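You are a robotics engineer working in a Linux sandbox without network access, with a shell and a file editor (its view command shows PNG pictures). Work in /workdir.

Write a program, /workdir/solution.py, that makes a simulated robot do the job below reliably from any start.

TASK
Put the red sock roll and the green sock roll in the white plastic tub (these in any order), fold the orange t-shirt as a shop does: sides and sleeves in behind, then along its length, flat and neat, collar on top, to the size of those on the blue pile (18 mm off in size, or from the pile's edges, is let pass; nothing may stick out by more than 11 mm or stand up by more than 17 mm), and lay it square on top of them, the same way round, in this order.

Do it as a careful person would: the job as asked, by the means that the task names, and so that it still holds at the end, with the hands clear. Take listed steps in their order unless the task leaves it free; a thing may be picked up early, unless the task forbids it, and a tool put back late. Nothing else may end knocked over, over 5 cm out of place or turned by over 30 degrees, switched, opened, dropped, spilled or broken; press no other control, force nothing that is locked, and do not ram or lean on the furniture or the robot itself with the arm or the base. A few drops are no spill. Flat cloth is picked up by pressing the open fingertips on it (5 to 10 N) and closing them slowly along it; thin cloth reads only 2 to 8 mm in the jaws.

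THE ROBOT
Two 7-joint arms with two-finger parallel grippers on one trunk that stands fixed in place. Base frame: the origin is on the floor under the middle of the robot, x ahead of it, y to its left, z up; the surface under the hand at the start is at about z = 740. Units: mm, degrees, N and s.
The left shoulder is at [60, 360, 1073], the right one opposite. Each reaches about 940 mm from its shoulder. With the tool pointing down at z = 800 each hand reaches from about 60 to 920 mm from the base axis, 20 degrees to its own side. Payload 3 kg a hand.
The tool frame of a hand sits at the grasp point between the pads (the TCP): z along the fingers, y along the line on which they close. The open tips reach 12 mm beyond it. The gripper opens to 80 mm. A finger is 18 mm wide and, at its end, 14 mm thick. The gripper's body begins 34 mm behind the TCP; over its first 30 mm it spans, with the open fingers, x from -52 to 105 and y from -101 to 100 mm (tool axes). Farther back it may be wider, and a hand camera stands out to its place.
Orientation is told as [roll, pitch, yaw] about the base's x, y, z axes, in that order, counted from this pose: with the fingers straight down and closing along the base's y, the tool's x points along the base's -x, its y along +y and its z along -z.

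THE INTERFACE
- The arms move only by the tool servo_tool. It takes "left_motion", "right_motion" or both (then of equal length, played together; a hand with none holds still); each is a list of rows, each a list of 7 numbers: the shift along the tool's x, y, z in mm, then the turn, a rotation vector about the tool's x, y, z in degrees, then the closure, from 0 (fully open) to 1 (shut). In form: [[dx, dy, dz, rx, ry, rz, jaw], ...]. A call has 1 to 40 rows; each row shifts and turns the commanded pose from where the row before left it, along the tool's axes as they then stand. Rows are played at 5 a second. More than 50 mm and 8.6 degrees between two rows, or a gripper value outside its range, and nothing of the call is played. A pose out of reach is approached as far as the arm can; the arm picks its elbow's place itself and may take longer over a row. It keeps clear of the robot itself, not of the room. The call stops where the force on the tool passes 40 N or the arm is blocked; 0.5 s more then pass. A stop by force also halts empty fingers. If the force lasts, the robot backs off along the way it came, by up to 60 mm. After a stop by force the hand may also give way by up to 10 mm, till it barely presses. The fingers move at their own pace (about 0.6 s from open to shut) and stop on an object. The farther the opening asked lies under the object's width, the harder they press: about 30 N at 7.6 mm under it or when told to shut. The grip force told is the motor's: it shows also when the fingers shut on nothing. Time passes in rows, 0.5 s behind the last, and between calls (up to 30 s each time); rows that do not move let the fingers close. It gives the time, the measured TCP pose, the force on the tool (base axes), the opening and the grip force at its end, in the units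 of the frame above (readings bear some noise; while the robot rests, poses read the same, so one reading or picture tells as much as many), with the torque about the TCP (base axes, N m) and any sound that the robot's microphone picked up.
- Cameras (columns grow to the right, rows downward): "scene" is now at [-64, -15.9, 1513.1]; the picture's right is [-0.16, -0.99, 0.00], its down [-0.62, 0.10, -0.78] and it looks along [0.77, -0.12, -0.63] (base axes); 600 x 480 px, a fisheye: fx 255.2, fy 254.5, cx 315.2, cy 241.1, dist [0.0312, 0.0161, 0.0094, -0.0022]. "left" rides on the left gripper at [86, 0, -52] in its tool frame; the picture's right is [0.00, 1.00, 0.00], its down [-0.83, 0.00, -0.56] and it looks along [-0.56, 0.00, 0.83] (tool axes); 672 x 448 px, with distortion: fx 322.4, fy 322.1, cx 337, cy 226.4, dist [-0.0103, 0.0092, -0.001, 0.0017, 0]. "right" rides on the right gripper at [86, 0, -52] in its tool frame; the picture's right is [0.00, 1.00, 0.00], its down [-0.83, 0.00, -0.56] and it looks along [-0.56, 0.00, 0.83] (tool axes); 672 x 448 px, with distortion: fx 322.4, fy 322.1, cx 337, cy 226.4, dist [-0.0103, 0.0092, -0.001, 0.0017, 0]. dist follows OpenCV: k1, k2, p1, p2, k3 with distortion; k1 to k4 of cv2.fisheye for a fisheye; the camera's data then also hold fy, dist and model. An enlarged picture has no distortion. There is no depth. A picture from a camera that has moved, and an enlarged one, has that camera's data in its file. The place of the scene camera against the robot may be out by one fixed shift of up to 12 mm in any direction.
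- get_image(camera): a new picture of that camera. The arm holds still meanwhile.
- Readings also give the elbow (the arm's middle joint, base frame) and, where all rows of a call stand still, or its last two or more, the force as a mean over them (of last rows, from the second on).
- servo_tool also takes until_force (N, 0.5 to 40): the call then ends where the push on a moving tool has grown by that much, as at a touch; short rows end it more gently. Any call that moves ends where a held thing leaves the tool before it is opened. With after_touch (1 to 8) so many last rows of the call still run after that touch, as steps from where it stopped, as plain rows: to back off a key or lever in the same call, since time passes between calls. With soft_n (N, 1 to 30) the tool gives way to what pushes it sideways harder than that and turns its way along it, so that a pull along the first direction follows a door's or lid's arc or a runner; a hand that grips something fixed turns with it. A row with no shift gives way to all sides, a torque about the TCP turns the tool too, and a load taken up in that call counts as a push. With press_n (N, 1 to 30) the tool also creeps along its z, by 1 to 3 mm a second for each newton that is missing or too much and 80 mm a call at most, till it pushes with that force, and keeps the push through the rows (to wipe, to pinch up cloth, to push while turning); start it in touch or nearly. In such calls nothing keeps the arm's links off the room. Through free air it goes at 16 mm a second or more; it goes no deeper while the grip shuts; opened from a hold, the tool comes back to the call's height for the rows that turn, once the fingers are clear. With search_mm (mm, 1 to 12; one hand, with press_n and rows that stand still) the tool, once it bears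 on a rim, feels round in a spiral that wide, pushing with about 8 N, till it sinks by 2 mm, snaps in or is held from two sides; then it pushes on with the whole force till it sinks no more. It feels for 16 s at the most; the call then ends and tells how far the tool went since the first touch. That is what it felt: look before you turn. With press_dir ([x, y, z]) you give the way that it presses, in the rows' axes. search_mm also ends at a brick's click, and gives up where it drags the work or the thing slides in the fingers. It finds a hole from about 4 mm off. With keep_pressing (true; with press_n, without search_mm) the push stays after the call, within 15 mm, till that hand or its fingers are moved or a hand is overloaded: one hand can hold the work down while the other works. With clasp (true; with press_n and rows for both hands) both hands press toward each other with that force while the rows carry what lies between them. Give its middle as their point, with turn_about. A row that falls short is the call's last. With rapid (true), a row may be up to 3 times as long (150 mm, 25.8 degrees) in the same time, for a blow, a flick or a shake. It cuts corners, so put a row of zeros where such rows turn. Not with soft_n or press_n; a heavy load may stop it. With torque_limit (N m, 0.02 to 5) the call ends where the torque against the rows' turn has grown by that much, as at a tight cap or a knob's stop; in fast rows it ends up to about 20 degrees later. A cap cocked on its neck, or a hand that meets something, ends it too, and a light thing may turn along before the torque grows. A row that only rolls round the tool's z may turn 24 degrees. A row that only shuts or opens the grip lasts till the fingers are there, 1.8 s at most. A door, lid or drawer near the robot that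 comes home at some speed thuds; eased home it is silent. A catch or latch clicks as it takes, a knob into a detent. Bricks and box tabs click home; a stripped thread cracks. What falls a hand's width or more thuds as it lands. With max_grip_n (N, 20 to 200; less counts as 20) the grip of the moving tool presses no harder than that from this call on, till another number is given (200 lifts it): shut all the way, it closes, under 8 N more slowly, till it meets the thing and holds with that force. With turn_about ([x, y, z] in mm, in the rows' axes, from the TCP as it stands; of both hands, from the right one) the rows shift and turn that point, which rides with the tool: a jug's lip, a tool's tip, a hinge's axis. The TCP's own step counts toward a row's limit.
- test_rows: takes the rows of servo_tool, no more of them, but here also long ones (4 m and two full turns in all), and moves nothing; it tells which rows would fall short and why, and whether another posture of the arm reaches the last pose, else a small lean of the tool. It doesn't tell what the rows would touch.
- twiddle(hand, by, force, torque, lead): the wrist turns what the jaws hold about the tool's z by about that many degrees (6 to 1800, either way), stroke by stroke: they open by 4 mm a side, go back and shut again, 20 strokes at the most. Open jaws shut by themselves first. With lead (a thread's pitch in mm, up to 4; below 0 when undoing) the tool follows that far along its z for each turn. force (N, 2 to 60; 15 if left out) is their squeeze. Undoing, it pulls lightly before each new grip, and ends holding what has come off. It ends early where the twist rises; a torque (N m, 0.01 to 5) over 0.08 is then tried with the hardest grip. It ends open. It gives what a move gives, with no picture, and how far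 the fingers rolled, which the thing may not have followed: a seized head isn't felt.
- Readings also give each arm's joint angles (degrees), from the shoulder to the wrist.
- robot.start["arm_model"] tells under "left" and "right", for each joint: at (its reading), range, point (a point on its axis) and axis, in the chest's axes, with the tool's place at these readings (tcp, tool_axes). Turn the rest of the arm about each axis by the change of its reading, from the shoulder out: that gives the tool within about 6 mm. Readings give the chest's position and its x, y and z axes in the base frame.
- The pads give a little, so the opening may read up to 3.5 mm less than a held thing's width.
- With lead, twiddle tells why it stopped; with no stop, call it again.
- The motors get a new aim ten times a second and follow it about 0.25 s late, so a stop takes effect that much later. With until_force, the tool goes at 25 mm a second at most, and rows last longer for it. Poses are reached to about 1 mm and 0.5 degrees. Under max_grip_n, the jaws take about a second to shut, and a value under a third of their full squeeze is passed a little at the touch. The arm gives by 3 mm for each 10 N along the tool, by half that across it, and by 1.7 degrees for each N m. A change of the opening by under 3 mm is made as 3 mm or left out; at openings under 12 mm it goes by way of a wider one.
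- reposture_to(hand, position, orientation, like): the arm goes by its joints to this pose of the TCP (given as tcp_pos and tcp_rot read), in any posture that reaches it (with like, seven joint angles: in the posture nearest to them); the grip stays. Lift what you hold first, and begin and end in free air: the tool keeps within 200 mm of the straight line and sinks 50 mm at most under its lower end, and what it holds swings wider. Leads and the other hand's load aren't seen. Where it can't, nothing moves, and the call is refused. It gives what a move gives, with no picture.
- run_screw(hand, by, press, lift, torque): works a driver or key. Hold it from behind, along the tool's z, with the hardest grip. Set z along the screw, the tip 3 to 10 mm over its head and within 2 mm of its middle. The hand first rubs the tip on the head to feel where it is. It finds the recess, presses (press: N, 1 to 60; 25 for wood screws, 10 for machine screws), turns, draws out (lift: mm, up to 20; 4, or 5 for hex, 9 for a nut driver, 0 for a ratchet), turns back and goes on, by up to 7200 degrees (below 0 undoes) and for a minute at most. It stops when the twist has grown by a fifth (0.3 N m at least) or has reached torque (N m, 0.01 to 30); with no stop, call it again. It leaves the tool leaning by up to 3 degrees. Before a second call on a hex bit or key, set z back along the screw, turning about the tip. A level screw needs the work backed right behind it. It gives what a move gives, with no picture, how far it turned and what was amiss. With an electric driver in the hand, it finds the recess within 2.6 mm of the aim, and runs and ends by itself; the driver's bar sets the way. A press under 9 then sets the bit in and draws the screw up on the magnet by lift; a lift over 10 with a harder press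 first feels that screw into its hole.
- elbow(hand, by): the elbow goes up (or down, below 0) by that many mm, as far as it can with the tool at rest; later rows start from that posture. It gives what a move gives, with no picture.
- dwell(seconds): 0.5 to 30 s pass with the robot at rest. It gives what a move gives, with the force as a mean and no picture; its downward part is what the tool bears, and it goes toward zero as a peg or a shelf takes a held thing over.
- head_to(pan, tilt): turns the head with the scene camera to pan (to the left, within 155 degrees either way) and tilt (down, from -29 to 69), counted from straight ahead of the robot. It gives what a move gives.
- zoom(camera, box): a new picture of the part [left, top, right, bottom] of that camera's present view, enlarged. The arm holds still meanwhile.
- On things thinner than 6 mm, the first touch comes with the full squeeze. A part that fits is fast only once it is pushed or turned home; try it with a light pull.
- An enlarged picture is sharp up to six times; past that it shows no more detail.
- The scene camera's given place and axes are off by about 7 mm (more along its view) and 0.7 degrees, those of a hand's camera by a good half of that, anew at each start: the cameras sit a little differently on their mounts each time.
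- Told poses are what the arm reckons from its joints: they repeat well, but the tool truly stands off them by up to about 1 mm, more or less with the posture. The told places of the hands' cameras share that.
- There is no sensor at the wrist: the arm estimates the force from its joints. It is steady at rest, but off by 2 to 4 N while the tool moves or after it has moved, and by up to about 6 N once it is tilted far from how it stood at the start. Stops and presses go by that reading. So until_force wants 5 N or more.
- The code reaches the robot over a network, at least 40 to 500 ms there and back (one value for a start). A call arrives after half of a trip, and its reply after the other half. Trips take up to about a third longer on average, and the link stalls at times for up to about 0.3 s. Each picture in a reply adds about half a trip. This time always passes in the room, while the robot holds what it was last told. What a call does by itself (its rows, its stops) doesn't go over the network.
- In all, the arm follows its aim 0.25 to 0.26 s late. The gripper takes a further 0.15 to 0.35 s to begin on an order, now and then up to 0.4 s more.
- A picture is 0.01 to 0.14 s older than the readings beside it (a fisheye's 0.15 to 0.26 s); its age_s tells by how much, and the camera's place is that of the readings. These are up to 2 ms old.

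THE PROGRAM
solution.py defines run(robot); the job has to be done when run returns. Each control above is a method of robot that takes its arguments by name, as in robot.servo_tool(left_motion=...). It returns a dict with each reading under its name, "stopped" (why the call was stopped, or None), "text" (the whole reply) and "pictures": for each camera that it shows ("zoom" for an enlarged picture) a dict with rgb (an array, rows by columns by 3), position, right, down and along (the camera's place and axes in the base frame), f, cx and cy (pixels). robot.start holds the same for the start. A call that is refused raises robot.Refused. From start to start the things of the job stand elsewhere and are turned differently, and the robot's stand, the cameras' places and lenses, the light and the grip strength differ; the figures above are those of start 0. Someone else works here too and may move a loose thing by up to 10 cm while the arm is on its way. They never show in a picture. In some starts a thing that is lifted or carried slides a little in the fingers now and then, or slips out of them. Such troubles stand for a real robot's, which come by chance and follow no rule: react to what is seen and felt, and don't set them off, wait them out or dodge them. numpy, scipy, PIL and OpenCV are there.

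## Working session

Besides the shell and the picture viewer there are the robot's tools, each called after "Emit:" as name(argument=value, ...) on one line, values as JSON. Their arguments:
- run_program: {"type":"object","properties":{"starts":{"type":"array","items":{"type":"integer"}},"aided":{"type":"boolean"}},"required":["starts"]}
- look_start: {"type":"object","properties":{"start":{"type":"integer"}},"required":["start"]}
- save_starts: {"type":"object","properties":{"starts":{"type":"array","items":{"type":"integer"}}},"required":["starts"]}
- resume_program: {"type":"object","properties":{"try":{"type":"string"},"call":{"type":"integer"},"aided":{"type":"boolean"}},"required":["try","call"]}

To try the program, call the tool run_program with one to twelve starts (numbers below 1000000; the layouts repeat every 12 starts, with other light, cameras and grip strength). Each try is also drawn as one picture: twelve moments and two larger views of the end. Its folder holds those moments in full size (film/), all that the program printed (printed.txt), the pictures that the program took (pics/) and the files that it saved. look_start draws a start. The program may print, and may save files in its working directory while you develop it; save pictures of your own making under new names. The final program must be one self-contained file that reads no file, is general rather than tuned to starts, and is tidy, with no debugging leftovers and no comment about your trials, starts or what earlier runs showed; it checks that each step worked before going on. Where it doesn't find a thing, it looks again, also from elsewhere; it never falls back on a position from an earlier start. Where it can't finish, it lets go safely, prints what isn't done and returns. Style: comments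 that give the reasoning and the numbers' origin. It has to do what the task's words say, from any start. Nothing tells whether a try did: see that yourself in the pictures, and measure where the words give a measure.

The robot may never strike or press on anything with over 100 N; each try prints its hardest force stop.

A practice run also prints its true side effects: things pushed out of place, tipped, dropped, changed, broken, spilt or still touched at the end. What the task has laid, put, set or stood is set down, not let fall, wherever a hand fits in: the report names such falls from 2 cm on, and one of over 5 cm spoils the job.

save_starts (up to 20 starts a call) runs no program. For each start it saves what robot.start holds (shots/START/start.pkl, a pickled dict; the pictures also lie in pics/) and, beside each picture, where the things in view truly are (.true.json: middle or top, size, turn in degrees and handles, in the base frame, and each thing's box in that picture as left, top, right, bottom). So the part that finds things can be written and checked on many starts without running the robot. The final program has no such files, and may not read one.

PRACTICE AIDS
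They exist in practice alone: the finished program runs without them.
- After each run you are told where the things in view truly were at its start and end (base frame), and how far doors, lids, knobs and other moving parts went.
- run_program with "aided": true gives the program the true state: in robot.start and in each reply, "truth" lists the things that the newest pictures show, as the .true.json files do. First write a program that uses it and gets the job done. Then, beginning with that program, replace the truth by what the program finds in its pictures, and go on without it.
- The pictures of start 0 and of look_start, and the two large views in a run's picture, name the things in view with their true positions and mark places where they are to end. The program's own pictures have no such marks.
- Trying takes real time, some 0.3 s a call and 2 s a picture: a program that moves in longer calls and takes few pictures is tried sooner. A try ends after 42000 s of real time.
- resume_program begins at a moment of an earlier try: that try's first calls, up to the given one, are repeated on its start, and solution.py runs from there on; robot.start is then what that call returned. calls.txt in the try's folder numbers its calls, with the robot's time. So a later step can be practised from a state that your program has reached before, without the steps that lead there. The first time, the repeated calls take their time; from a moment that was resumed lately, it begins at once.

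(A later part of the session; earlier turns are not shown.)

View /workdir/view/a.png

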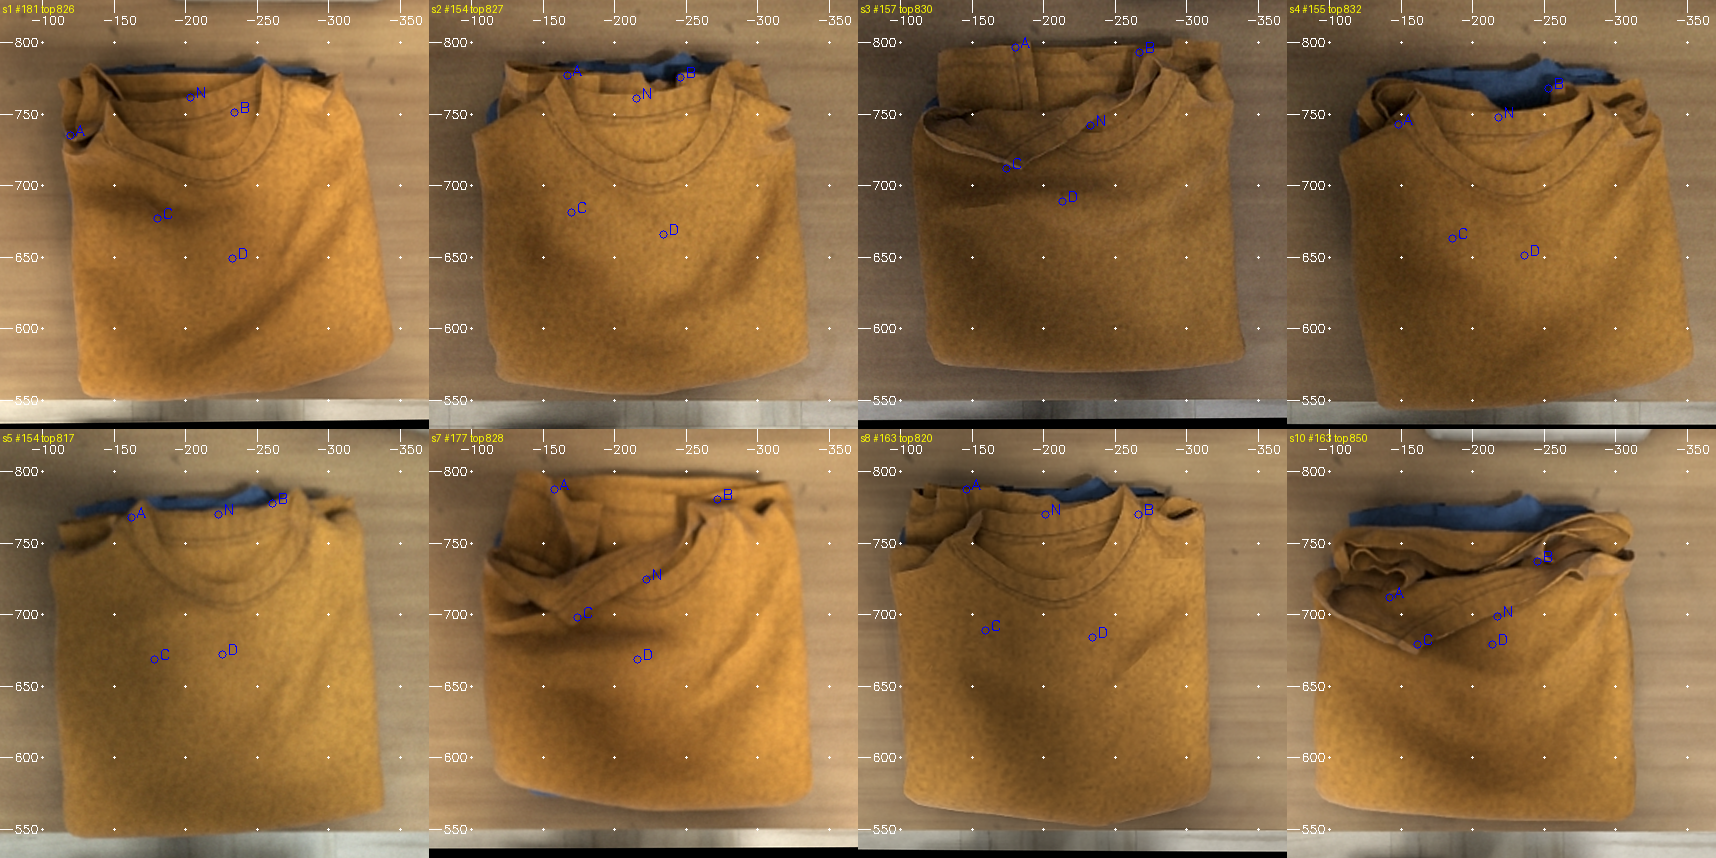

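```bash
cd /workdir && for n in 9 11; do echo "== $n"; grep -n -A45 "^packet" runs/024_start$n/log.txt | cut -c1-260 | head -70; done
```

```text
== 9
152:packet [[682.3 132.8] 91.0 248x227] [-106.0, -110.0] [112.0, 110.0] [218.0, 220.0] [[-110.0, 120.0], [-121.0, 124.0], [-111.0, 121.0], [-123.0, 122.0], [-109.0, 122.0]] [-5.0, -124.0]
153-  #140 repos t=375.6(+4.8) w=5688 left [598 192 926][  4 -27  -6] e[ 191  319 1369] q[ 23  10  -9 138 -43   8  51] 
154-  #141 repos t=379.9(+4.3) w=5700 right [ 782 -100  927][  -3   18 -172] e[ 320 -301 1262] q[   9   40   14   88  -15   35 -160] 
155-  #142 servo t=381.4(+1.5) w=5704 1r  L[599 192 925][  3 -27  -6] w46.0 F[ 1  2 -1] e[ 192  319 1369] R[ 782 -102  926][  -4   18 -172] w45.6 F[-1 -2 -1] e[ 320 -303 1262] 
156-  #143 elbow t=382.5(+1.1) w=5707 left [599 192 925][  3 -27  -6] e[ 192  319 1369] q[ 22  10  -9 138 -42   7  50] left hand out of reach, approached as far as the arm can: row 1
157-  #144 elbow t=383.6(+1.1) w=5710 right [ 782 -102  926][  -4   18 -172] e[ 320 -303 1262] q[   8   40   14   88  -15   35 -161] right hand out of reach, approached as far as the arm can: row 1
158-  #145 servo t=387.7(+4.1) w=5772 8r  L[595  43 764][  4 -27  -6] w46.0 F[1 1 0] e[ 265  187 1259] q[ 46  41 -20 116 -57   3  85] R[778  47 764][  -3   18 -172] w45.6 F[-1  1 -1] e[ 375 -280 1043] q[   1   89   65   53  -85   56 -133] 
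159-  #146 servo t=394.9(+7.2) w=6222 8r press_n L[600  43 760][  3 -27  -6] w5.1 F[-2  2  8] e[ 267  183 1253] q[ 47  43 -21 115 -57   2  86] R[782  49 762][  -3   18 -171] w9.0 F[-1  2  9] e[ 373 -275 1039] q[   2   90   65   51  -84   56 -134] the right for
160-  #147 servo t=396.2(+1.3) w=6295 6r  L[600  44 764][  3 -27  -6] w5.1 F[0 1 1] e[ 267  186 1256] q[ 46  42 -20 116 -57   2  85] R[781  48 764][  -3   18 -171] w7.4 F[0 0 1] e[ 374 -276 1042] q[   2   89   65   51  -84   56 -134] stopped in row 3 (left han
161-The shirt is taken up again: a move with the shirt was cut short: stopped in row 3 (left hand): the arm was blocked (arm near the other arm); the commanded pose is now the measured one
162-  #148 servo t=397.2(+1.0) w=6349 1r until_force L[599  43 763][  3 -27  -6] w5.1 F[1 0 0] e[ 267  186 1256] q[ 46  42 -20 116 -57   2  85] R[781  48 764][  -3   18 -171] w7.4 F[0 0 2] e[ 374 -276 1042] q[   2   89   65   51  -84   56 -134] 
163-  #149 servo t=399.0(+1.8) w=6437 1r  L[599  43 763][  3 -27  -6] w80.0 F[1 0 0] e[ 267  185 1256] q[ 46  42 -20 116 -57   2  85] R[781  48 764][  -3   18 -171] w80.0 F[1 0 0] e[ 374 -277 1041] q[   2   89   65   51  -84   56 -134] 
164-  #150 servo t=400.0(+1.0) w=6479 1r  L[599  43 763][  3 -27  -6] w80.0 F[1 0 0] e[ 267  185 1256] q[ 46  42 -20 116 -57   2  85] R[781  48 764][  -3   18 -171] w80.0 F[1 0 0] e[ 374 -277 1042] q[   2   89   65   51  -84   56 -134] 
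165-  #151 servo t=402.1(+2.1) w=6545 6r  L[600 173 916][  3 -27  -6] w80.0 F[0 1 0] e[ 200  309 1363] R[780 -82 917][  -3   18 -171] w80.0 F[ 0  0 -1] e[ 370 -414 1162] 
166-  #152 repos t=404.9(+2.8) w=6553 left [ 500  541 1042][0 0 0] e[  78  383 1398] q[ -8 -10 -14 135  -3  56 -20] 
167-  #153 repos t=408.6(+3.7) w=6562 right [ 501 -540 1042][0 0 0] e[  78 -380 1398] q[-10 -10 -12 135  -2  55 -20] 
168-  #154 servo t=411.2(+2.6) w=6569 9r  R[ 672 -194 1114][ 0 10  0] w80.0 F[0 0 0] e[ 246 -321 1338] 
169-  #155 get_i t=411.2(+0.0) w=6571 right TRUTH [[612, 40, 746], [733, 45, 748], [642, 102, 746], [679, 142, 754], [691, 34, 742]] top 777 open 0.29 CORNERS [[780, 269, 753], [565, 244, 758], [589, 41, 742], [797, 56, 749]] BLUE [682.0, -191.0] -86.0
170-  #156 servo t=412.7(+1.5) w=6574 1r  R[ 672 -194 1116][ 0 14  0] w80.0 F[0 1 0] e[ 260 -320 1328] 
171-  #157 get_i t=412.7(+0.0) w=6576 right TRUTH [[612, 40, 746], [733, 45, 748], [642, 102, 746], [679, 142, 754], [691, 34, 742]] top 777 open 0.29 CORNERS [[780, 269, 753], [565, 244, 758], [589, 41, 742], [797, 56, 749]] BLUE [682.0, -191.0] -86.0
172-  #158 servo t=414.3(+1.6) w=6580 1r  L[ 500  540 1042][0 0 0] w80.0 F[0 1 1] e[  76  382 1398] 
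173-  #159 servo t=417.7(+3.4) w=6588 13r  R[658 -62 866][ 0 22 99] w80.0 F[-3 -1  0] e[ 306 -252 1258] 
174-  #160 servo t=419.9(+2.2) w=6595 7r  R[660 -60 763][ 0 22 99] w80.0 F[ 0 -1  0] e[ 334 -238 1203] 
175-  #161 servo t=423.5(+3.6) w=6607 14r  R[ 671 -319  763][ 0 22 97] w80.0 F[-1  1  2] e[ 328 -342 1259] 
176-  #162 servo t=424.5(+1.0) w=6611 1r  R[ 669 -308  760][ 0 22 97] w80.0 F[ 0  0 -2] e[ 329 -338 1257] 
177-  #163 servo t=428.3(+3.8) w=6620 15r  R[ 671 -435 1115][ 0 13  0] w80.0 F[ 0  0 -2] e[ 242 -381 1343] 
178-  #164 get_i t=428.3(+0.0) w=6622 right TRUTH [[612, 40, 746], [733, 45, 748], [642, 102, 746], [679, 142, 754], [691, 34, 742]] top 777 open 0.29 CORNERS [[780, 269, 753], [565, 244, 758], [589, 41, 742], [797, 56, 749]] BLUE [691.0, -428.0] -86.0
179-  #165 elbow t=430.0(+1.7) w=6627 left [ 500  540 1042][0 0 0] e[  76  382 1398] q[ -8 -11 -14 135  -3  55 -20] left hand out of reach, approached as far as the arm can: row 1
180-  #166 elbow t=431.1(+1.1) w=6629 right [ 671 -435 1115][ 0 13  0] e[ 242 -381 1343] q[-7 20  0 84 -2 90 -6] right hand out of reach, approached as far as the arm can: row 1
181-  #167 servo t=433.3(+2.2) w=6636 7r  R[ 673 -120 1114][ 0 10  0] w80.0 F[0 1 0] e[ 266 -298 1319] 
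182-  #168 get_i t=433.3(+0.0) w=6638 right TRUTH [[612, 40, 746], [733, 45, 748], [642, 102, 746], [679, 142, 754], [691, 34, 742]] top 777 open 0.29 CORNERS [[780, 269, 753], [565, 244, 758], [589, 41, 742], [797, 56, 749]]
183-  #169 servo t=436.7(+3.4) w=6647 10r  L[ 674  151 1115][ 0 10  0] w80.0 F[ 1 -1  2] e[ 256  306 1328] R[ 501 -542 1040][0 0 0] w80.0 F[ 1 -1 -2] e[  80 -380 1398] 
184-  #170 get_i t=436.7(+0.0) w=6649 left TRUTH [[612, 40, 746], [733, 45, 748], [642, 102, 746], [679, 142, 754], [691, 34, 742]] top 777 open 0.29 CORNERS [[780, 269, 753], [565, 244, 758], [589, 41, 742], [797, 56, 749]] BLUE [691.0, -428.0] -86.0
185-  #171 servo t=441.8(+5.1) w=6686 18r  R[637  36 759][ 0  0 88] w44.9 F[0 0 0] e[ 328 -223 1200] 
186-  #172 servo t=445.2(+3.4) w=6786 8r press_n R[637  38 758][ 0  0 88] w5.5 F[-1  1  7] e[ 328 -222 1198] 
187-  #173 servo t=453.7(+8.5) w=6985 38r  L[ 501  540 1040][0 0 0] w80.0 F[0 1 1] e[  79  382 1398] R[ 599 -311 1028][ 0  0 55] w5.1 F[ 0  1 -3] e[ 150 -352 1387] 
188-  #174 servo t=456.7(+3.0) w=7040 11r  L[ 670  100 1114][ 0 10  0] w80.0 F[1 0 2] e[ 267  290 1316] 
189-  #175 get_i t=456.7(+0.0) w=7046 left TRUTH [[593, -308, 1002], [602, -361, 914], [615, -283, 959], [645, -289, 915], [600, -338, 985]] top 1034 open 0.09 CORNERS [[670, -244, 807], [544, -253, 837], [579, -383, 877], [684, -322, 787]] BLUE [691.0, -428.0
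190-opening the shirt: the left hand cannot pinch at [ 668. -308.]
191-  #176 servo t=458.3(+1.6) w=7068 1r  L[ 670   99 1114][ 0 10  0] w80.0 F[1 0 1] e[ 266  290 1316] 
192-  #177 servo t=461.3(+3.0) w=7115 11r  L[ 500  540 1043][0 0 0] w80.0 F[1 0 1] e[  78  381 1398] 
193-  #178 servo t=468.3(+7.0) w=7246 31r  L[ 501  540 1042][0 0 0] w80.0 F[0 1 1] e[  79  381 1398] R[ 600 -310 1032][ 0  0 55] w5.1 F[ 0  1 -2] e[ 150 -352 1387] 
194-  #179 servo t=471.3(+3.0) w=7299 11r  L[ 671   99 1114][ 0 10  0] w80.0 F[1 0 2] e[ 268  290 1315] 
195-  #180 get_i t=471.3(+0.0) w=7305 left TRUTH [[593, -307, 1007], [606, -360, 919], [615, -282, 963], [646, -288, 918], [602, -337, 990]] top 1038 open 0.09 CORNERS [[670, -243, 811], [544, -254, 840], [584, -382, 881], [685, -321, 791]] BLUE [691.0, -428.0
196-opening the shirt: the left hand cannot pinch at [ 668. -310.]
197-  #181 servo t=473.0(+1.7) w=7326 1r  L[ 671   99 1113][ 0 10  0] w80.0 F[2 0 1] e[ 268  291 1315] 
== 11
174:packet [[673.2 138.2] 91.4 248x225] [-110.0, -109.0] [109.0, 110.0] [219.0, 219.0] [[-99.0, 120.0], [-123.0, 121.0], [-110.0, 122.0], [-122.0, 119.0], [-111.0, 117.0]] [-8.0, -126.0]
175-  #159 repos t=414.6(+4.3) w=5668 left [585 218 926][  4 -27  -5] e[ 181  330 1375] q[ 21   8 -10 141 -47   6  52] 
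176-  #160 repos t=419.1(+4.5) w=5680 right [771 -88 927][  -3   17 -171] e[ 317 -298 1265] q[   9   40   14   89  -15   36 -160] 
177-  #161 servo t=420.7(+1.6) w=5684 1r  L[585 218 926][  3 -27  -5] w67.7 F[0 0 0] e[ 181  330 1375] R[770 -88 927][  -3   17 -171] w67.9 F[-2  1 -1] e[ 316 -298 1266] 
178-  #162 elbow t=421.9(+1.2) w=5686 left [585 218 926][  3 -27  -5] e[ 181  330 1375] q[ 20   8 -10 141 -46   6  51] left hand out of reach, approached as far as the arm can: row 1
179-  #163 elbow t=423.1(+1.2) w=5689 right [770 -88 927][  -3   17 -171] e[ 316 -298 1266] q[   9   40   14   89  -15   36 -160] right hand out of reach, approached as far as the arm can: row 1
180-  #164 servo t=426.0(+2.9) w=5698 9r  L[564  67 796][  3 -27  -6] w67.7 F[0 2 1] e[ 245  210 1296] q[ 46  33 -21 124 -66   3  92] R[762  58 790][  -3   17 -171] w67.9 F[-1  0  0] e[ 363 -248 1119] q[  13   69   29   62  -44   41 -138] left hand out of reac
181-The shirt is taken up again: a move was cut short: out of reach
182-  #165 servo t=427.5(+1.5) w=5702 1r  L[563  67 796][  3 -27  -6] w79.6 F[0 2 1] e[ 245  210 1297] q[ 46  33 -21 125 -66   3  92] R[762  58 790][  -3   17 -171] w79.7 F[-2  1 -1] e[ 363 -248 1118] q[  13   69   29   62  -44   42 -138] 
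183-  #166 servo t=429.5(+2.0) w=5707 5r  L[563 198 916][  3 -27  -6] w79.6 F[-2  1 -2] e[ 176  324 1376] R[762 -72 916][  -3   17 -171] w79.7 F[ 1  0 -1] e[ 337 -342 1245] 
184-  #167 repos t=432.4(+2.9) w=5715 left [ 500  540 1042][0 0 0] e[  78  381 1398] q[-10 -11 -12 135  -2  56 -20] 
185-  #168 repos t=436.4(+4.0) w=5727 right [ 500 -540 1042][0 0 0] e[  78 -379 1399] q[-11 -11 -10 135  -2  55 -20] 
186-  #169 servo t=439.8(+3.4) w=5736 9r  R[ 672 -192 1117][ 0 10  0] w79.7 F[-1  1  0] e[ 246 -322 1339] 
187-  #170 get_i t=439.8(+0.0) w=5738 right TRUTH [[608, 26, 753], [721, 36, 769], [625, 101, 746], [677, 131, 753], [671, 26, 742]] top 787 open 0.28 CORNERS [[779, 254, 746], [559, 245, 753], [565, 44, 746], [780, 40, 753]] BLUE [679.0, -189.0] -85.0
188-  #171 servo t=442.3(+2.5) w=5743 1r  R[ 674 -189 1114][ 0 15  0] w79.7 F[0 2 0] e[ 267 -318 1322] 
189-  #172 get_i t=442.3(+0.0) w=5745 right TRUTH [[608, 26, 753], [721, 36, 769], [625, 101, 746], [677, 131, 753], [671, 26, 742]] top 787 open 0.28 CORNERS [[779, 254, 746], [559, 245, 753], [565, 44, 746], [780, 40, 753]] BLUE [679.0, -189.0] -85.0
190-  #173 servo t=444.1(+1.8) w=5749 1r  L[ 500  541 1043][0 0 0] w79.6 F[1 0 0] e[  78  381 1398] 
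191-  #174 servo t=447.6(+3.5) w=5760 13r  R[655 -58 865][ 0 22 99] w79.7 F[0 0 1] e[ 306 -253 1259] 
192-  #175 servo t=449.9(+2.3) w=5766 7r  R[655 -58 763][ 0 22 99] w79.7 F[-3  2  0] e[ 333 -238 1206] 
193-  #176 servo t=451.9(+2.0) w=5772 17r  R[ 658 -125  763][ 0 22 99] w79.7 F[-3  1 -2] e[ 332 -268 1229] stopped in row 6 (right hand): the force on the tool passed its limit at 40 N (the readings are from after the stop); the commanded pose is now the measu
194-  #177 servo t=453.2(+1.3) w=5776 13r  R[ 658 -142  764][ 0 22 99] w79.7 F[-1  1  0] e[ 331 -275 1235] stopped in row 3 (right hand): the force on the tool passed its limit at 40 N (the readings are from after the stop); the commanded pose is now the measu
195-  #178 servo t=454.3(+1.1) w=5779 1r  R[ 656 -130  763][ 0 22 99] w79.7 F[-2  2 -1] e[ 331 -270 1231] 
196-  #179 servo t=458.4(+4.1) w=5790 16r  R[ 673 -512 1115][ 0 16  0] w79.7 F[-1  2 -1] e[ 264 -403 1324] 
197-  #180 get_i t=458.4(+0.0) w=5793 right TRUTH [[608, 26, 753], [721, 36, 769], [625, 101, 746], [677, 131, 753], [671, 26, 742]] top 787 open 0.28 CORNERS [[779, 254, 746], [559, 245, 753], [565, 44, 746], [780, 40, 753]] BLUE [684.0, -253.0] -84.0
198-  #181 servo t=462.5(+4.1) w=5803 13r  R[ 654 -124  865][  0  22 101] w79.7 F[-1  1  1] e[ 295 -279 1285] 
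199-  #182 servo t=464.7(+2.2) w=5808 7r  R[ 657 -122  763][  0  22 100] w79.7 F[-2  2  1] e[ 331 -265 1229] 
200-  #183 servo t=468.6(+3.9) w=5822 15r  R[ 655 -396  763][ 0 22 96] w79.7 F[-2  2 -2] e[ 320 -369 1270] 
201-  #184 servo t=469.6(+1.0) w=5825 1r  R[ 654 -385  763][ 0 22 96] w79.7 F[-3  1 -1] e[ 320 -365 1270] 
202-  #185 servo t=473.5(+3.9) w=5836 15r  R[ 673 -513 1114][ 0 16  0] w79.7 F[0 1 0] e[ 266 -404 1323] 
203-  #186 get_i t=473.5(+0.0) w=5838 right TRUTH [[608, 26, 753], [721, 36, 769], [625, 101, 746], [677, 131, 753], [671, 26, 742]] top 787 open 0.28 CORNERS [[779, 254, 746], [559, 245, 753], [565, 44, 746], [780, 40, 753]] BLUE [675.0, -508.0] -86.0
204-  #187 elbow t=475.3(+1.8) w=5842 left [ 500  541 1042][0 0 0] e[  78  381 1398] q[-10 -10 -12 135  -3  56 -20] left hand out of reach, approached as far as the arm can: row 1
205-  #188 elbow t=476.5(+1.2) w=5845 right [ 673 -513 1114][ 0 16  0] e[ 266 -404 1323] q[-11  26  -3  74  -2  96 -13] right hand out of reach, approached as far as the arm can: row 1
206-  #189 servo t=479.2(+2.7) w=5852 9r  R[ 674 -120 1114][ 0 10  0] w79.7 F[0 1 0] e[ 266 -297 1319] 
207-  #190 get_i t=479.2(+0.0) w=5854 right TRUTH [[608, 26, 753], [721, 36, 769], [625, 101, 746], [677, 131, 753], [671, 26, 742]] top 787 open 0.28 CORNERS [[779, 254, 746], [559, 245, 753], [565, 44, 746], [780, 40, 753]]
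208-  #191 servo t=483.5(+4.3) w=5865 10r  L[ 672  147 1116][ 0 10  0] w79.6 F[ 1  1 -2] e[ 256  307 1329] R[ 504 -540 1040][0 0 0] w79.7 F[-1  1 -1] e[  81 -381 1398] 
209-  #192 get_i t=483.5(+0.0) w=5869 left TRUTH [[608, 26, 753], [721, 36, 769], [625, 101, 746], [677, 131, 753], [671, 26, 742]] top 787 open 0.28 CORNERS [[779, 254, 746], [559, 245, 753], [565, 44, 746], [780, 40, 753]] BLUE [675.0, -508.0] -86.0
210-  #193 servo t=489.6(+6.1) w=5938 18r  R[651  33 761][ 0  0 99] w45.7 F[ 0  2 -1] e[ 332 -225 1193] 
211-  #194 servo t=493.2(+3.6) w=6110 8r press_n R[651  33 756][ 0  0 99] w2.2 F[-3  2  6] e[ 333 -224 1189] 
212-  #195 servo t=495.5(+2.3) w=6211 3r  R[650  32 759][ 0  0 99] w53.8 F[0 2 0] e[ 332 -225 1192] 
213-  #196 servo t=500.0(+4.5) w=6397 10r press_n R[651  34 756][ 0  0 99] w2.2 F[-4 -1  8] e[ 333 -224 1189] 
214-  #197 servo t=502.1(+2.1) w=6479 3r  R[650  32 759][ 0  0 99] w63.7 F[0 2 0] e[ 332 -225 1192] 
215-  #198 servo t=510.8(+8.7) w=6762 10r press_n R[651  34 756][ 0  0 99] w2.9 F[-2  2  8] e[ 334 -224 1189] 
216-  #199 servo t=519.8(+9.0) w=6929 37r  L[ 501  538 1041][0 0 0] w79.6 F[ 1  1 -1] e[  79  380 1398] R[ 600 -310 1028][ 0  0 55] w2.9 F[0 2 0] e[ 151 -352 1386] 
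217-  #200 servo t=522.9(+3.1) w=6972 11r  L[ 673  101 1115][ 0 10  0] w79.6 F[ 2  2 -2] e[ 269  292 1314] 
218-  #201 get_i t=522.9(+0.0) w=6977 left TRUTH [[709, 10, 751], [770, 1, 743], [635, -335, 741], [647, -184, 809], [594, -321, 997]] top 1022 open 0.27 CORNERS [[664, 35, 747], [571, -313, 807], [635, -335, 741], [795, -9, 745]] BLUE [675.0, -508.0] -86.0
219-  #202 servo t=527.3(+4.4) w=7030 15r  L[708  26 760][  0   0 -85] w45.7 F[1 1 1] e[ 356  260 1169] 
```

```bash
cd /workdir && cat src/g_cloth.py src/h_open.py
```

```text
# ---------------------------------------------------------------- handling cloth

PINCH_FORCE = 8.0                             # flat cloth wants 5 to 10 N
PINCH = 40.0                                  # opening that gathers a ridge of 20 mm between the pads
RIDGE = PINCH / 2
LOOSE = 48.0                                  # opening that lets a bunch of cloth go
AJAR = 16.0                                   # and one that just frees a ridge
PLY = 0.95                                    # what each ply of cloth adds to the reading of shut jaws


def pinch_pose(cell, hand, xy, ridge, opening=PINCH, slack=0.0, level=TABLE):
    """The best pose that pinches up a ridge with about that bearing at the flat point xy.

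    The hand leans where reach or the things on the table ask for it, rather about the line of
    closing than along it, since both tips should touch.
    """
    options = [(abs(tilt) + 3 * abs(cant) + 0.8 * abs(off) + 0.1 * abs(yaw - ridge), yaw, tilt, cant)
               for off in np.arange(-slack, slack + 1, 10.0) for k in range(-2, 3)
               for yaw in [ridge + off + 180 * k] if yaw_fits(hand, xy, yaw)
               for tilt in range(-36, 21, 4) for cant in (-12, -6, 0, 6, 12)]
    for _, yaw, tilt, cant in sorted(options):
        p = touching(pose(xy, level, yaw, opening, tilt * heading(yaw) + cant * across(heading(yaw))), level)
        if wrist_distance(hand, p) <= WRIST_REACH and clearance(p, cell.obstacles()) >= 5:
            return p
    raise Trouble("the %s hand cannot pinch at %s" % (hand, np.round(xy)))


def pinch(cell, plies=4, **grips):
    """Press the open tips on the cloth and shut them. A hand that caught too little tries again, wider and slower.

    A ridge of both the shirt's front and back has four plies. Held by one of them, the other would slide askew.
    """
    arms = cell.arms

    def above(height, speed):
        return {**{h: drawn_back(p, height) for h, p in grips.items()}, "speed": speed}

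    arms.must(above(85, ROW_SHIFT), above(35, 25), above(8, 14))
    used = {}
    for closing_rows, wider in ((1, 8.0), (3, 18.0), (3, None)):
        here = {h: arms.at(h) for h in grips}
        used.update({h: p[6] for h, p in here.items()})
        # Pressing creeps at 16 mm a second or more. Seven rows cover the last 8 mm and build up the force.
        if not arms.go({**here, "rows": 7}, {**{h: changed(p, opening=SHUT) for h, p in here.items()}, "rows": closing_rows},
                       press_n=PINCH_FORCE):
            arms.go({h: changed(arms.at(h), opening=SHUT) for h in grips})
        least = (plies - 1) * PLY if wider else 0.0
        grips = {h: p for h, p in grips.items() if not arms.holds(h) or arms.width(h) < least}
        if not grips:
            return used
        if wider:
            opened_wider = {h: changed(arms.at(h), opening=min(p[6] + wider, OPEN)) for h, p in grips.items()}
            arms.go({h: drawn_back(changed(p, opening=SHUT), 4) for h, p in opened_wider.items()},
                    {h: drawn_back(p, 4) for h, p in opened_wider.items()}, {h: drawn_back(p, 8) for h, p in opened_wider.items()})
    raise Trouble("a pinch caught no cloth")


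def pinch_tip(cell, hand, tip, inward):
    """Take a corner of the shirt, with the ridge running into the cloth."""
    ridge = -90 * SIDE[hand] + wrap(bearing(inward) + 90 * SIDE[hand])
    pinch(cell, **{hand: pinch_pose(cell, hand, tip + 17 * inward, ridge, 46.0, slack=40.0)})


def carry(cell, *legs, **options):
    """Move hands that hold the shirt, and make sure that they still do."""
    holding = [h for h in HANDS if cell.arms.holds(h)]
    done = cell.arms.go(*legs, **options)
    if not all(cell.arms.holds(h) for h in holding if cell.arms.opening[h] == SHUT):
        raise Trouble("the shirt slipped out of the fingers")
    if not done and not options:
        raise Trouble("a move with the shirt was cut short: %s" % (cell.arms.now["stopped"] or "out of reach"))
    return done


def release(poses):
    """The legs that let the cloth go at these poses and rise from it."""
    loose = {h: changed(p, opening=LOOSE) for h, p in poses.items() if h in HANDS}
    return [loose, {**{h: changed(p, z=p[2] + 40) for h, p in loose.items()}, "speed": 20},
            {h: changed(p, z=max(p[2] + 60, CLEAR)) for h, p in loose.items()}]


def lay_off(poses, forward, stroke):
    """The legs that let a fold's edge go, so that it falls that way.

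    As the fingers open, the hand moves on by the stroke, lest the rear one push the cloth back.
    """
    ajar = {h: changed(p, opening=AJAR) for h, p in poses.items() if h in HANDS}
    wide = {h: changed(p, xy=p[:2] + stroke * forward, opening=AJAR + 40) for h, p in ajar.items()}
    return [ajar, {**wide, "rows": 3 if stroke else 1}, {**{h: changed(p, z=p[2] + 40) for h, p in wide.items()}, "speed": 16},
            {h: changed(p, z=p[2] + 105) for h, p in wide.items()}]


def keep_one(cell):
    """Open and park the hands, but for one that has hold of the shirt. Returns that hand, or None."""
    arms = cell.arms
    kept = next((h for h in HANDS if arms.holds(h)), None)
    arms.go({h: changed(arms.at(h), opening=OPEN) for h in HANDS if h != kept})
    if kept:
        cell.travel(**{OTHER[kept]: cell.parked(OTHER[kept])})
    else:
        cell.rest()
    return kept


def look(cell, hand, y, z=TABLE + 3):
    return Sight(cell.view(hand, y), z, cell.front + 4)


# ---------------------------------------------------------------- opening the shirt out
# The lowest point of a hanging cloth is a corner, and a cloth that is trailed onto the table lies
# with that corner bare at its end. From a cuff it is the opposite corner of the hem. Held by
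# those two, the other sleeve hangs free, and its shoulder is on the same side as the hem corner.
# Held by that shoulder and that corner, the whole shirt hangs open.

DIAGONAL = 520.0                              # cuff to hem corner is 577 mm, less the grips and some slack
FOLD = 112.0                                  # a fold pinched here comes to lie 98 mm aside
SHOULDER_GRIP, HEM_GRIP = (FOLD, 44.0), (FOLD, LENGTH - 14)       # a whole finger inside the edge
SIDE_SPAN = HEM_GRIP[1] - SHOULDER_GRIP[1]
CUFF_HANG = CUFF[0][0] + FOLD - RIDGE         # how low the far cuff hangs from a fold's line
HEM_AT = (290.0, 318.0)                       # in this range of y both hands can pinch the hem nearly upright
FARTHEST = 878.0                              # reach along the table from the shoulder, leaning 33 degrees
PILE_WAITS = -425.0                           # from here a quarter turn brings the pile up to the folded shirt
FITS = 3.0                                    # a flat part fits the pattern to 1 or 2 mm, any other to 4 or more
FRONT_RING = 0.04                             # the front's collar seam reads 0.07 to 0.09, plain cloth 0.015


def empty_basket(cell):
    """Lift the heap out and trail it onto the table between the pile and the basket."""
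    arms = cell.arms
    for height in (53.0, 35.0, 20.0, 20.0, None):
        picture = cell.view("left", cell.boxes["basket"].middle[1], -6.0)
        basket = cell.find("basket", "left", picture)
        cloth = points_of(opened(plan(picture, TABLE + 40, coloured(picture, "orange")) > 0.5, 5))
        cloth = cloth[basket.gap(cloth) < -12]
        if len(cloth) * GRID ** 2 < 400:
            return
        if height is None:
            raise Trouble("the shirt is still in the basket")
        middle = cloth[np.argmin(np.linalg.norm(cloth - cloth.mean(0), axis=1))]
        along, aside = basket.local(middle)
        middle = basket.middle + np.clip(along, -120, 120) * heading(basket.turn) + np.clip(aside, -65, 65) * across(heading(basket.turn))
        grip = pose(middle, TABLE + height, basket.turn, PINCH)
        begin = max(cell.boxes["pile"].corners()[:, 1].max() + 50, -300.0)
        last = pose((660.0, basket.corners()[:, 1].min() - 70), TABLE + 60, 0.0, SHUT)
        try:
            arms.must({"left": changed(grip, z=CLEAR), "right": cell.parked("right")}, {"left": grip, "speed": 25},
                      {"left": changed(grip, opening=SHUT)})
            if arms.holds("left"):
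                # The heap hangs 250 mm low. It goes down more gently than 45 degrees, so its end trails.
                carry(cell, {"left": pose(middle, TABLE + 350, 0.0, SHUT)}, {"left": changed(last, xy=(660.0, begin), z=TABLE + 300)},
                      {"left": changed(last, xy=(660.0, begin + 15), z=TABLE + 265)}, {"left": last, "speed": 40}, *release({"left": last}))
        except Trouble as trouble:
            print("emptying the basket:", trouble)
            let_go(cell)


def make_room(cell):
    """Push the basket and the pile out of the way, and choose where along the table the shirt is to lie."""
    basket = cell.boxes["basket"]
    cell.move_basket(basket.moved((905 + basket.length / 2, max(basket.middle[1], 240.0)), 0.0), 25.0)
    pile = cell.find("pile", "right")
    home = cell.home.setdefault("pile", pile)
    if pile.middle[1] > PILE_WAITS + 25 or abs(pile.turn - home.turn) > 25:
        cell.return_pile("pile", home.moved((home.middle[0] - 10, min(home.middle[1], PILE_WAITS)), home.turn))
    # While the shirt is spread, its shoulder has to pass the tub.
    passing = cell.boxes["tub"].corners()[:, 1].max() + 50 + LENGTH - SHOULDER_GRIP[1]
    hem = min(max(HEM_AT[0], passing), cell.left_edge - 20)
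    cell.lane, cell.hem = hem - (LENGTH - HEM_GRIP[1]) - SIDE_SPAN / 2, min(hem, HEM_AT[1])


def trail(cell, hand, *legs):
    """Hang the shirt from the hand and trail it toward the hand's side, then go on with the legs."""
    def spot(x, y, height):
        return {hand: pose((x, 20.0 + y * SIDE[hand]), TABLE + height, -55.0 * SIDE[hand], SHUT)}

    # The shirt hangs 550 mm low from a corner. The hand stays high enough to keep it off the pile.
    here = cell.arms.at(hand)
    carry(cell, {hand: changed(here, z=max(here[2], TABLE + 150)), OTHER[hand]: cell.parked(OTHER[hand])},
          spot(700, -80, 610), {**spot(720, -110, 590), "rows": 2}, spot(690, 60, 480), spot(650, 220, 390), *legs)


def let_go(cell):
    """Set down what the hands hold, and open them. A shirt that hangs high or past the table's edge is laid in the middle."""
    arms = cell.arms
    held = {h: arms.at(h) for h in HANDS if arms.holds(h)}
    if held and all(p[2] < TABLE + 230 and p[0] > cell.front for p in held.values()):
        level = max([TABLE] + [box.top for box in cell.obstacles() for p in held.values() if box.gap(p) < 110])
        arms.go({**{h: changed(p, z=min(p[2], level + 25)) for h, p in held.items()}, "speed": 20}, until_force=10)
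        arms.go({h: changed(arms.at(h), opening=OPEN) for h in held})
    hand = keep_one(cell)
    if hand:
        last = {hand: pose((660.0, 20.0 + 100 * SIDE[hand]), TABLE + 90, -55.0 * SIDE[hand], SHUT)}
        trail(cell, hand, last, *release(last))


def take_end(cell, hand):
    """Trail the shirt from the hand and take its end with the other."""
    other, side = OTHER[hand], SIDE[hand]
    trail(cell, hand, {hand: pose((600.0, 20.0 + 330 * side), TABLE + 280, -55.0 * side, SHUT)})
    pinch_tip(cell, other, *look(cell, other, 20.0 - 80 * side, TABLE + 4).tip(heading(-100 * side)))


def pair(x, y, span, height, lead=(0.0, 0.0), yaw=85.0):
    """Both shut hands side by side about y. The left one is ahead by lead, in x and in height."""
    return {"left": pose((x + lead[0], y + span / 2), TABLE + height + lead[1], -yaw, SHUT),
            "right": pose((x, y - span / 2), TABLE + height, yaw, SHUT)}


def draw_apart(cell, place, span):
    """Lift the shirt to place(span). False if it comes taut before the hands are that far apart."""
    arms = cell.arms
    sure = min(np.linalg.norm(arms.at("left")[:3] - arms.at("right")[:3]) + 20, span - 10)
    carry(cell, {h: changed(arms.at(h), z=max(arms.at(h)[2], TABLE + 80)) for h in HANDS}, place(sure))
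    return carry(cell, {**place(span), "speed": 5}, until_force=10)


def lay_diagonal(cell, y):
    """Trail the part below the taut diagonal onto the table, away from its edge, and let the right hand go."""
    # That part hangs 340 mm low. Its end is drawn over the table's front edge, which smooths it.
    end = {"left": pose((860.0, y + 230), TABLE + 75, -85.0, SHUT), "right": pose((830.0, y - 220), TABLE + 60, 85.0, SHUT)}
    carry(cell, pair(cell.front - 40, y, DIAGONAL, 400), pair(cell.front - 40, y, DIAGONAL, 270), pair(660, y, DIAGONAL, 170),
          pair(825, y + 10, DIAGONAL - 20, 95), end, *release({"right": end["right"]}))


def find_shirt(cell):
    """A sight of the whole shirt, wherever it lies on the table."""
    for hand, y in (("right", -120.0), ("left", 150.0), ("right", -400.0), ("left", 400.0)):
        try:
            sight = look(cell, hand, y, TABLE + 6)
        except Trouble:
            continue
        middle = sight.points[:, 1].mean()
        return sight if abs(middle - y) < 120 else look(cell, "left" if middle > 0 else "right", middle, TABLE + 6)
    raise Lost("the shirt is not on the table")


def take_by_side(cell, tries):
    """End with the right hand on a shoulder and the left on the hem corner below it."""
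    arms = cell.arms
    y = max(60.0, cell.boxes["pile"].corners()[:, 1].max() + 255)
    for attempt in range(tries):
        try:
            if not any(arms.holds(h) for h in HANDS):
                pinch_tip(cell, "right", *find_shirt(cell).tip(heading(-90 + 35 * (attempt % 3))))
            hand = "right" if arms.holds("right") else "left"
            take_end(cell, hand)
            if not draw_apart(cell, lambda span: pair(720, 40, span, 420), DIAGONAL):
                # The first grip was not on a corner, but the second is.
                carry(cell, {hand: changed(arms.at(hand), opening=OPEN)}, {hand: cell.parked(hand)})
                continue
            lay_diagonal(cell, y)
            sight = look(cell, "right", y - 90)
            lie, mirror = sight.fit(SLEEVE_PART, -1, 38.0, 45.0), sight.fit(SLEEVE_PART, 1, -38.0, 45.0)
            note("sleeve", lie, mirror)
            if lie.misfit < min(mirror.misfit, FITS):
                pinch(cell, right=pinch_pose(cell, "right", lie.at((-FOLD, SHOULDER_GRIP[1])), lie.turn, slack=30.0))
                return
            if mirror.misfit < FITS:          # the left hand had the cuff: begin again from the free sleeve
                arms.must(*release({"left": arms.at("left")}), {"left": cell.parked("left")})
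                tip = mirror.at(CUFF[0])
                pinch_tip(cell, "right", tip, unit(mirror.at((200.0, 140.0)) - tip))
        except Trouble as trouble:
            print("opening the shirt:", trouble)
            keep_one(cell)
    raise Trouble("the shirt could not be opened out")


def spread(cell, lead, further):
    """Draw the shirt over the table's front edge, away from the robot, which smooths its near side.

    What lay beyond the grips comes to lie on top. The left hand is ahead by lead along the cloth if it
    holds the hem's corner, not the fold's line. The right one ends that much further on than the left.
    """
    def at(x, height, slope):
        poses = pair(cell.front + x, cell.lane, SIDE_SPAN, height, lead * heading(slope))
        farthest = shoulder("right")[0] + np.sqrt(FARTHEST ** 2 - (poses["right"][1] - shoulder("right")[1]) ** 2)
        poses["right"][0] = min(poses["right"][0] + further * max(x, 0) / 300, farthest)
        return poses

    draw_apart(cell, lambda span: pair(620, cell.lane, span, CUFF_HANG + 40, (0.0, lead)), SIDE_SPAN)
    end = at(300 if lead else 310, 35, 35)
    carry(cell, at(-60, CUFF_HANG + 20, 90), at(-60, 200, 90), at(70, 120, 55), {**at(260, 70, 40), "speed": 40},
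          {**end, "speed": 25}, *release(end))


def open_out(cell, tries):
    """Lay the shirt face down with its collar to the right and its far side folded in.

    Returns the sight of it, and the lies of its near sleeve and of its near hem corner.
    """
    cell.arms.raise_elbows()
    take_by_side(cell, tries)
    spread(cell, 60.0, 0.0)
    for turned in range(4):
        sight = look(cell, "left", cell.lane - 20)
        top, hem = sight.fit(TOP_PART, -1, 90.0, 30.0), sight.fit(HEM_PART, -1, 90.0, 30.0)
        right, left = top.at((-FOLD, SHOULDER_GRIP[1])), hem.at((-FOLD, HEM_GRIP[1]))
        span, misfit = np.linalg.norm(left - right), max(top.misfit, hem.misfit)
        note("spread", top, hem, span, sight.ring(top))
        # If the shirt is smooth, its two ends agree on how it lies, to 3 degrees and 17 mm.
        smooth = abs(top.turn - hem.turn) < 5.5 and np.linalg.norm(top.origin - hem.origin) < 30
        if turned and smooth and sight.ring(top) < FRONT_RING and misfit < FITS:
            return sight, top, hem
        if turned == 3 or misfit > FITS + 1.5 or not SIDE_SPAN - 80 < span < SIDE_SPAN + 25:
            break
        # Taken by the near fold's line and spread again, the shirt turns over with that side folded in.
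        ridge = bearing(left - right)
        pinch(cell, right=pinch_pose(cell, "right", right, ridge), left=pinch_pose(cell, "left", left, ridge - 180))
        spread(cell, 0.0, 52.0)               # far enough for the near cuff to come onto the table
    raise Trouble("the shirt does not lie open")
```

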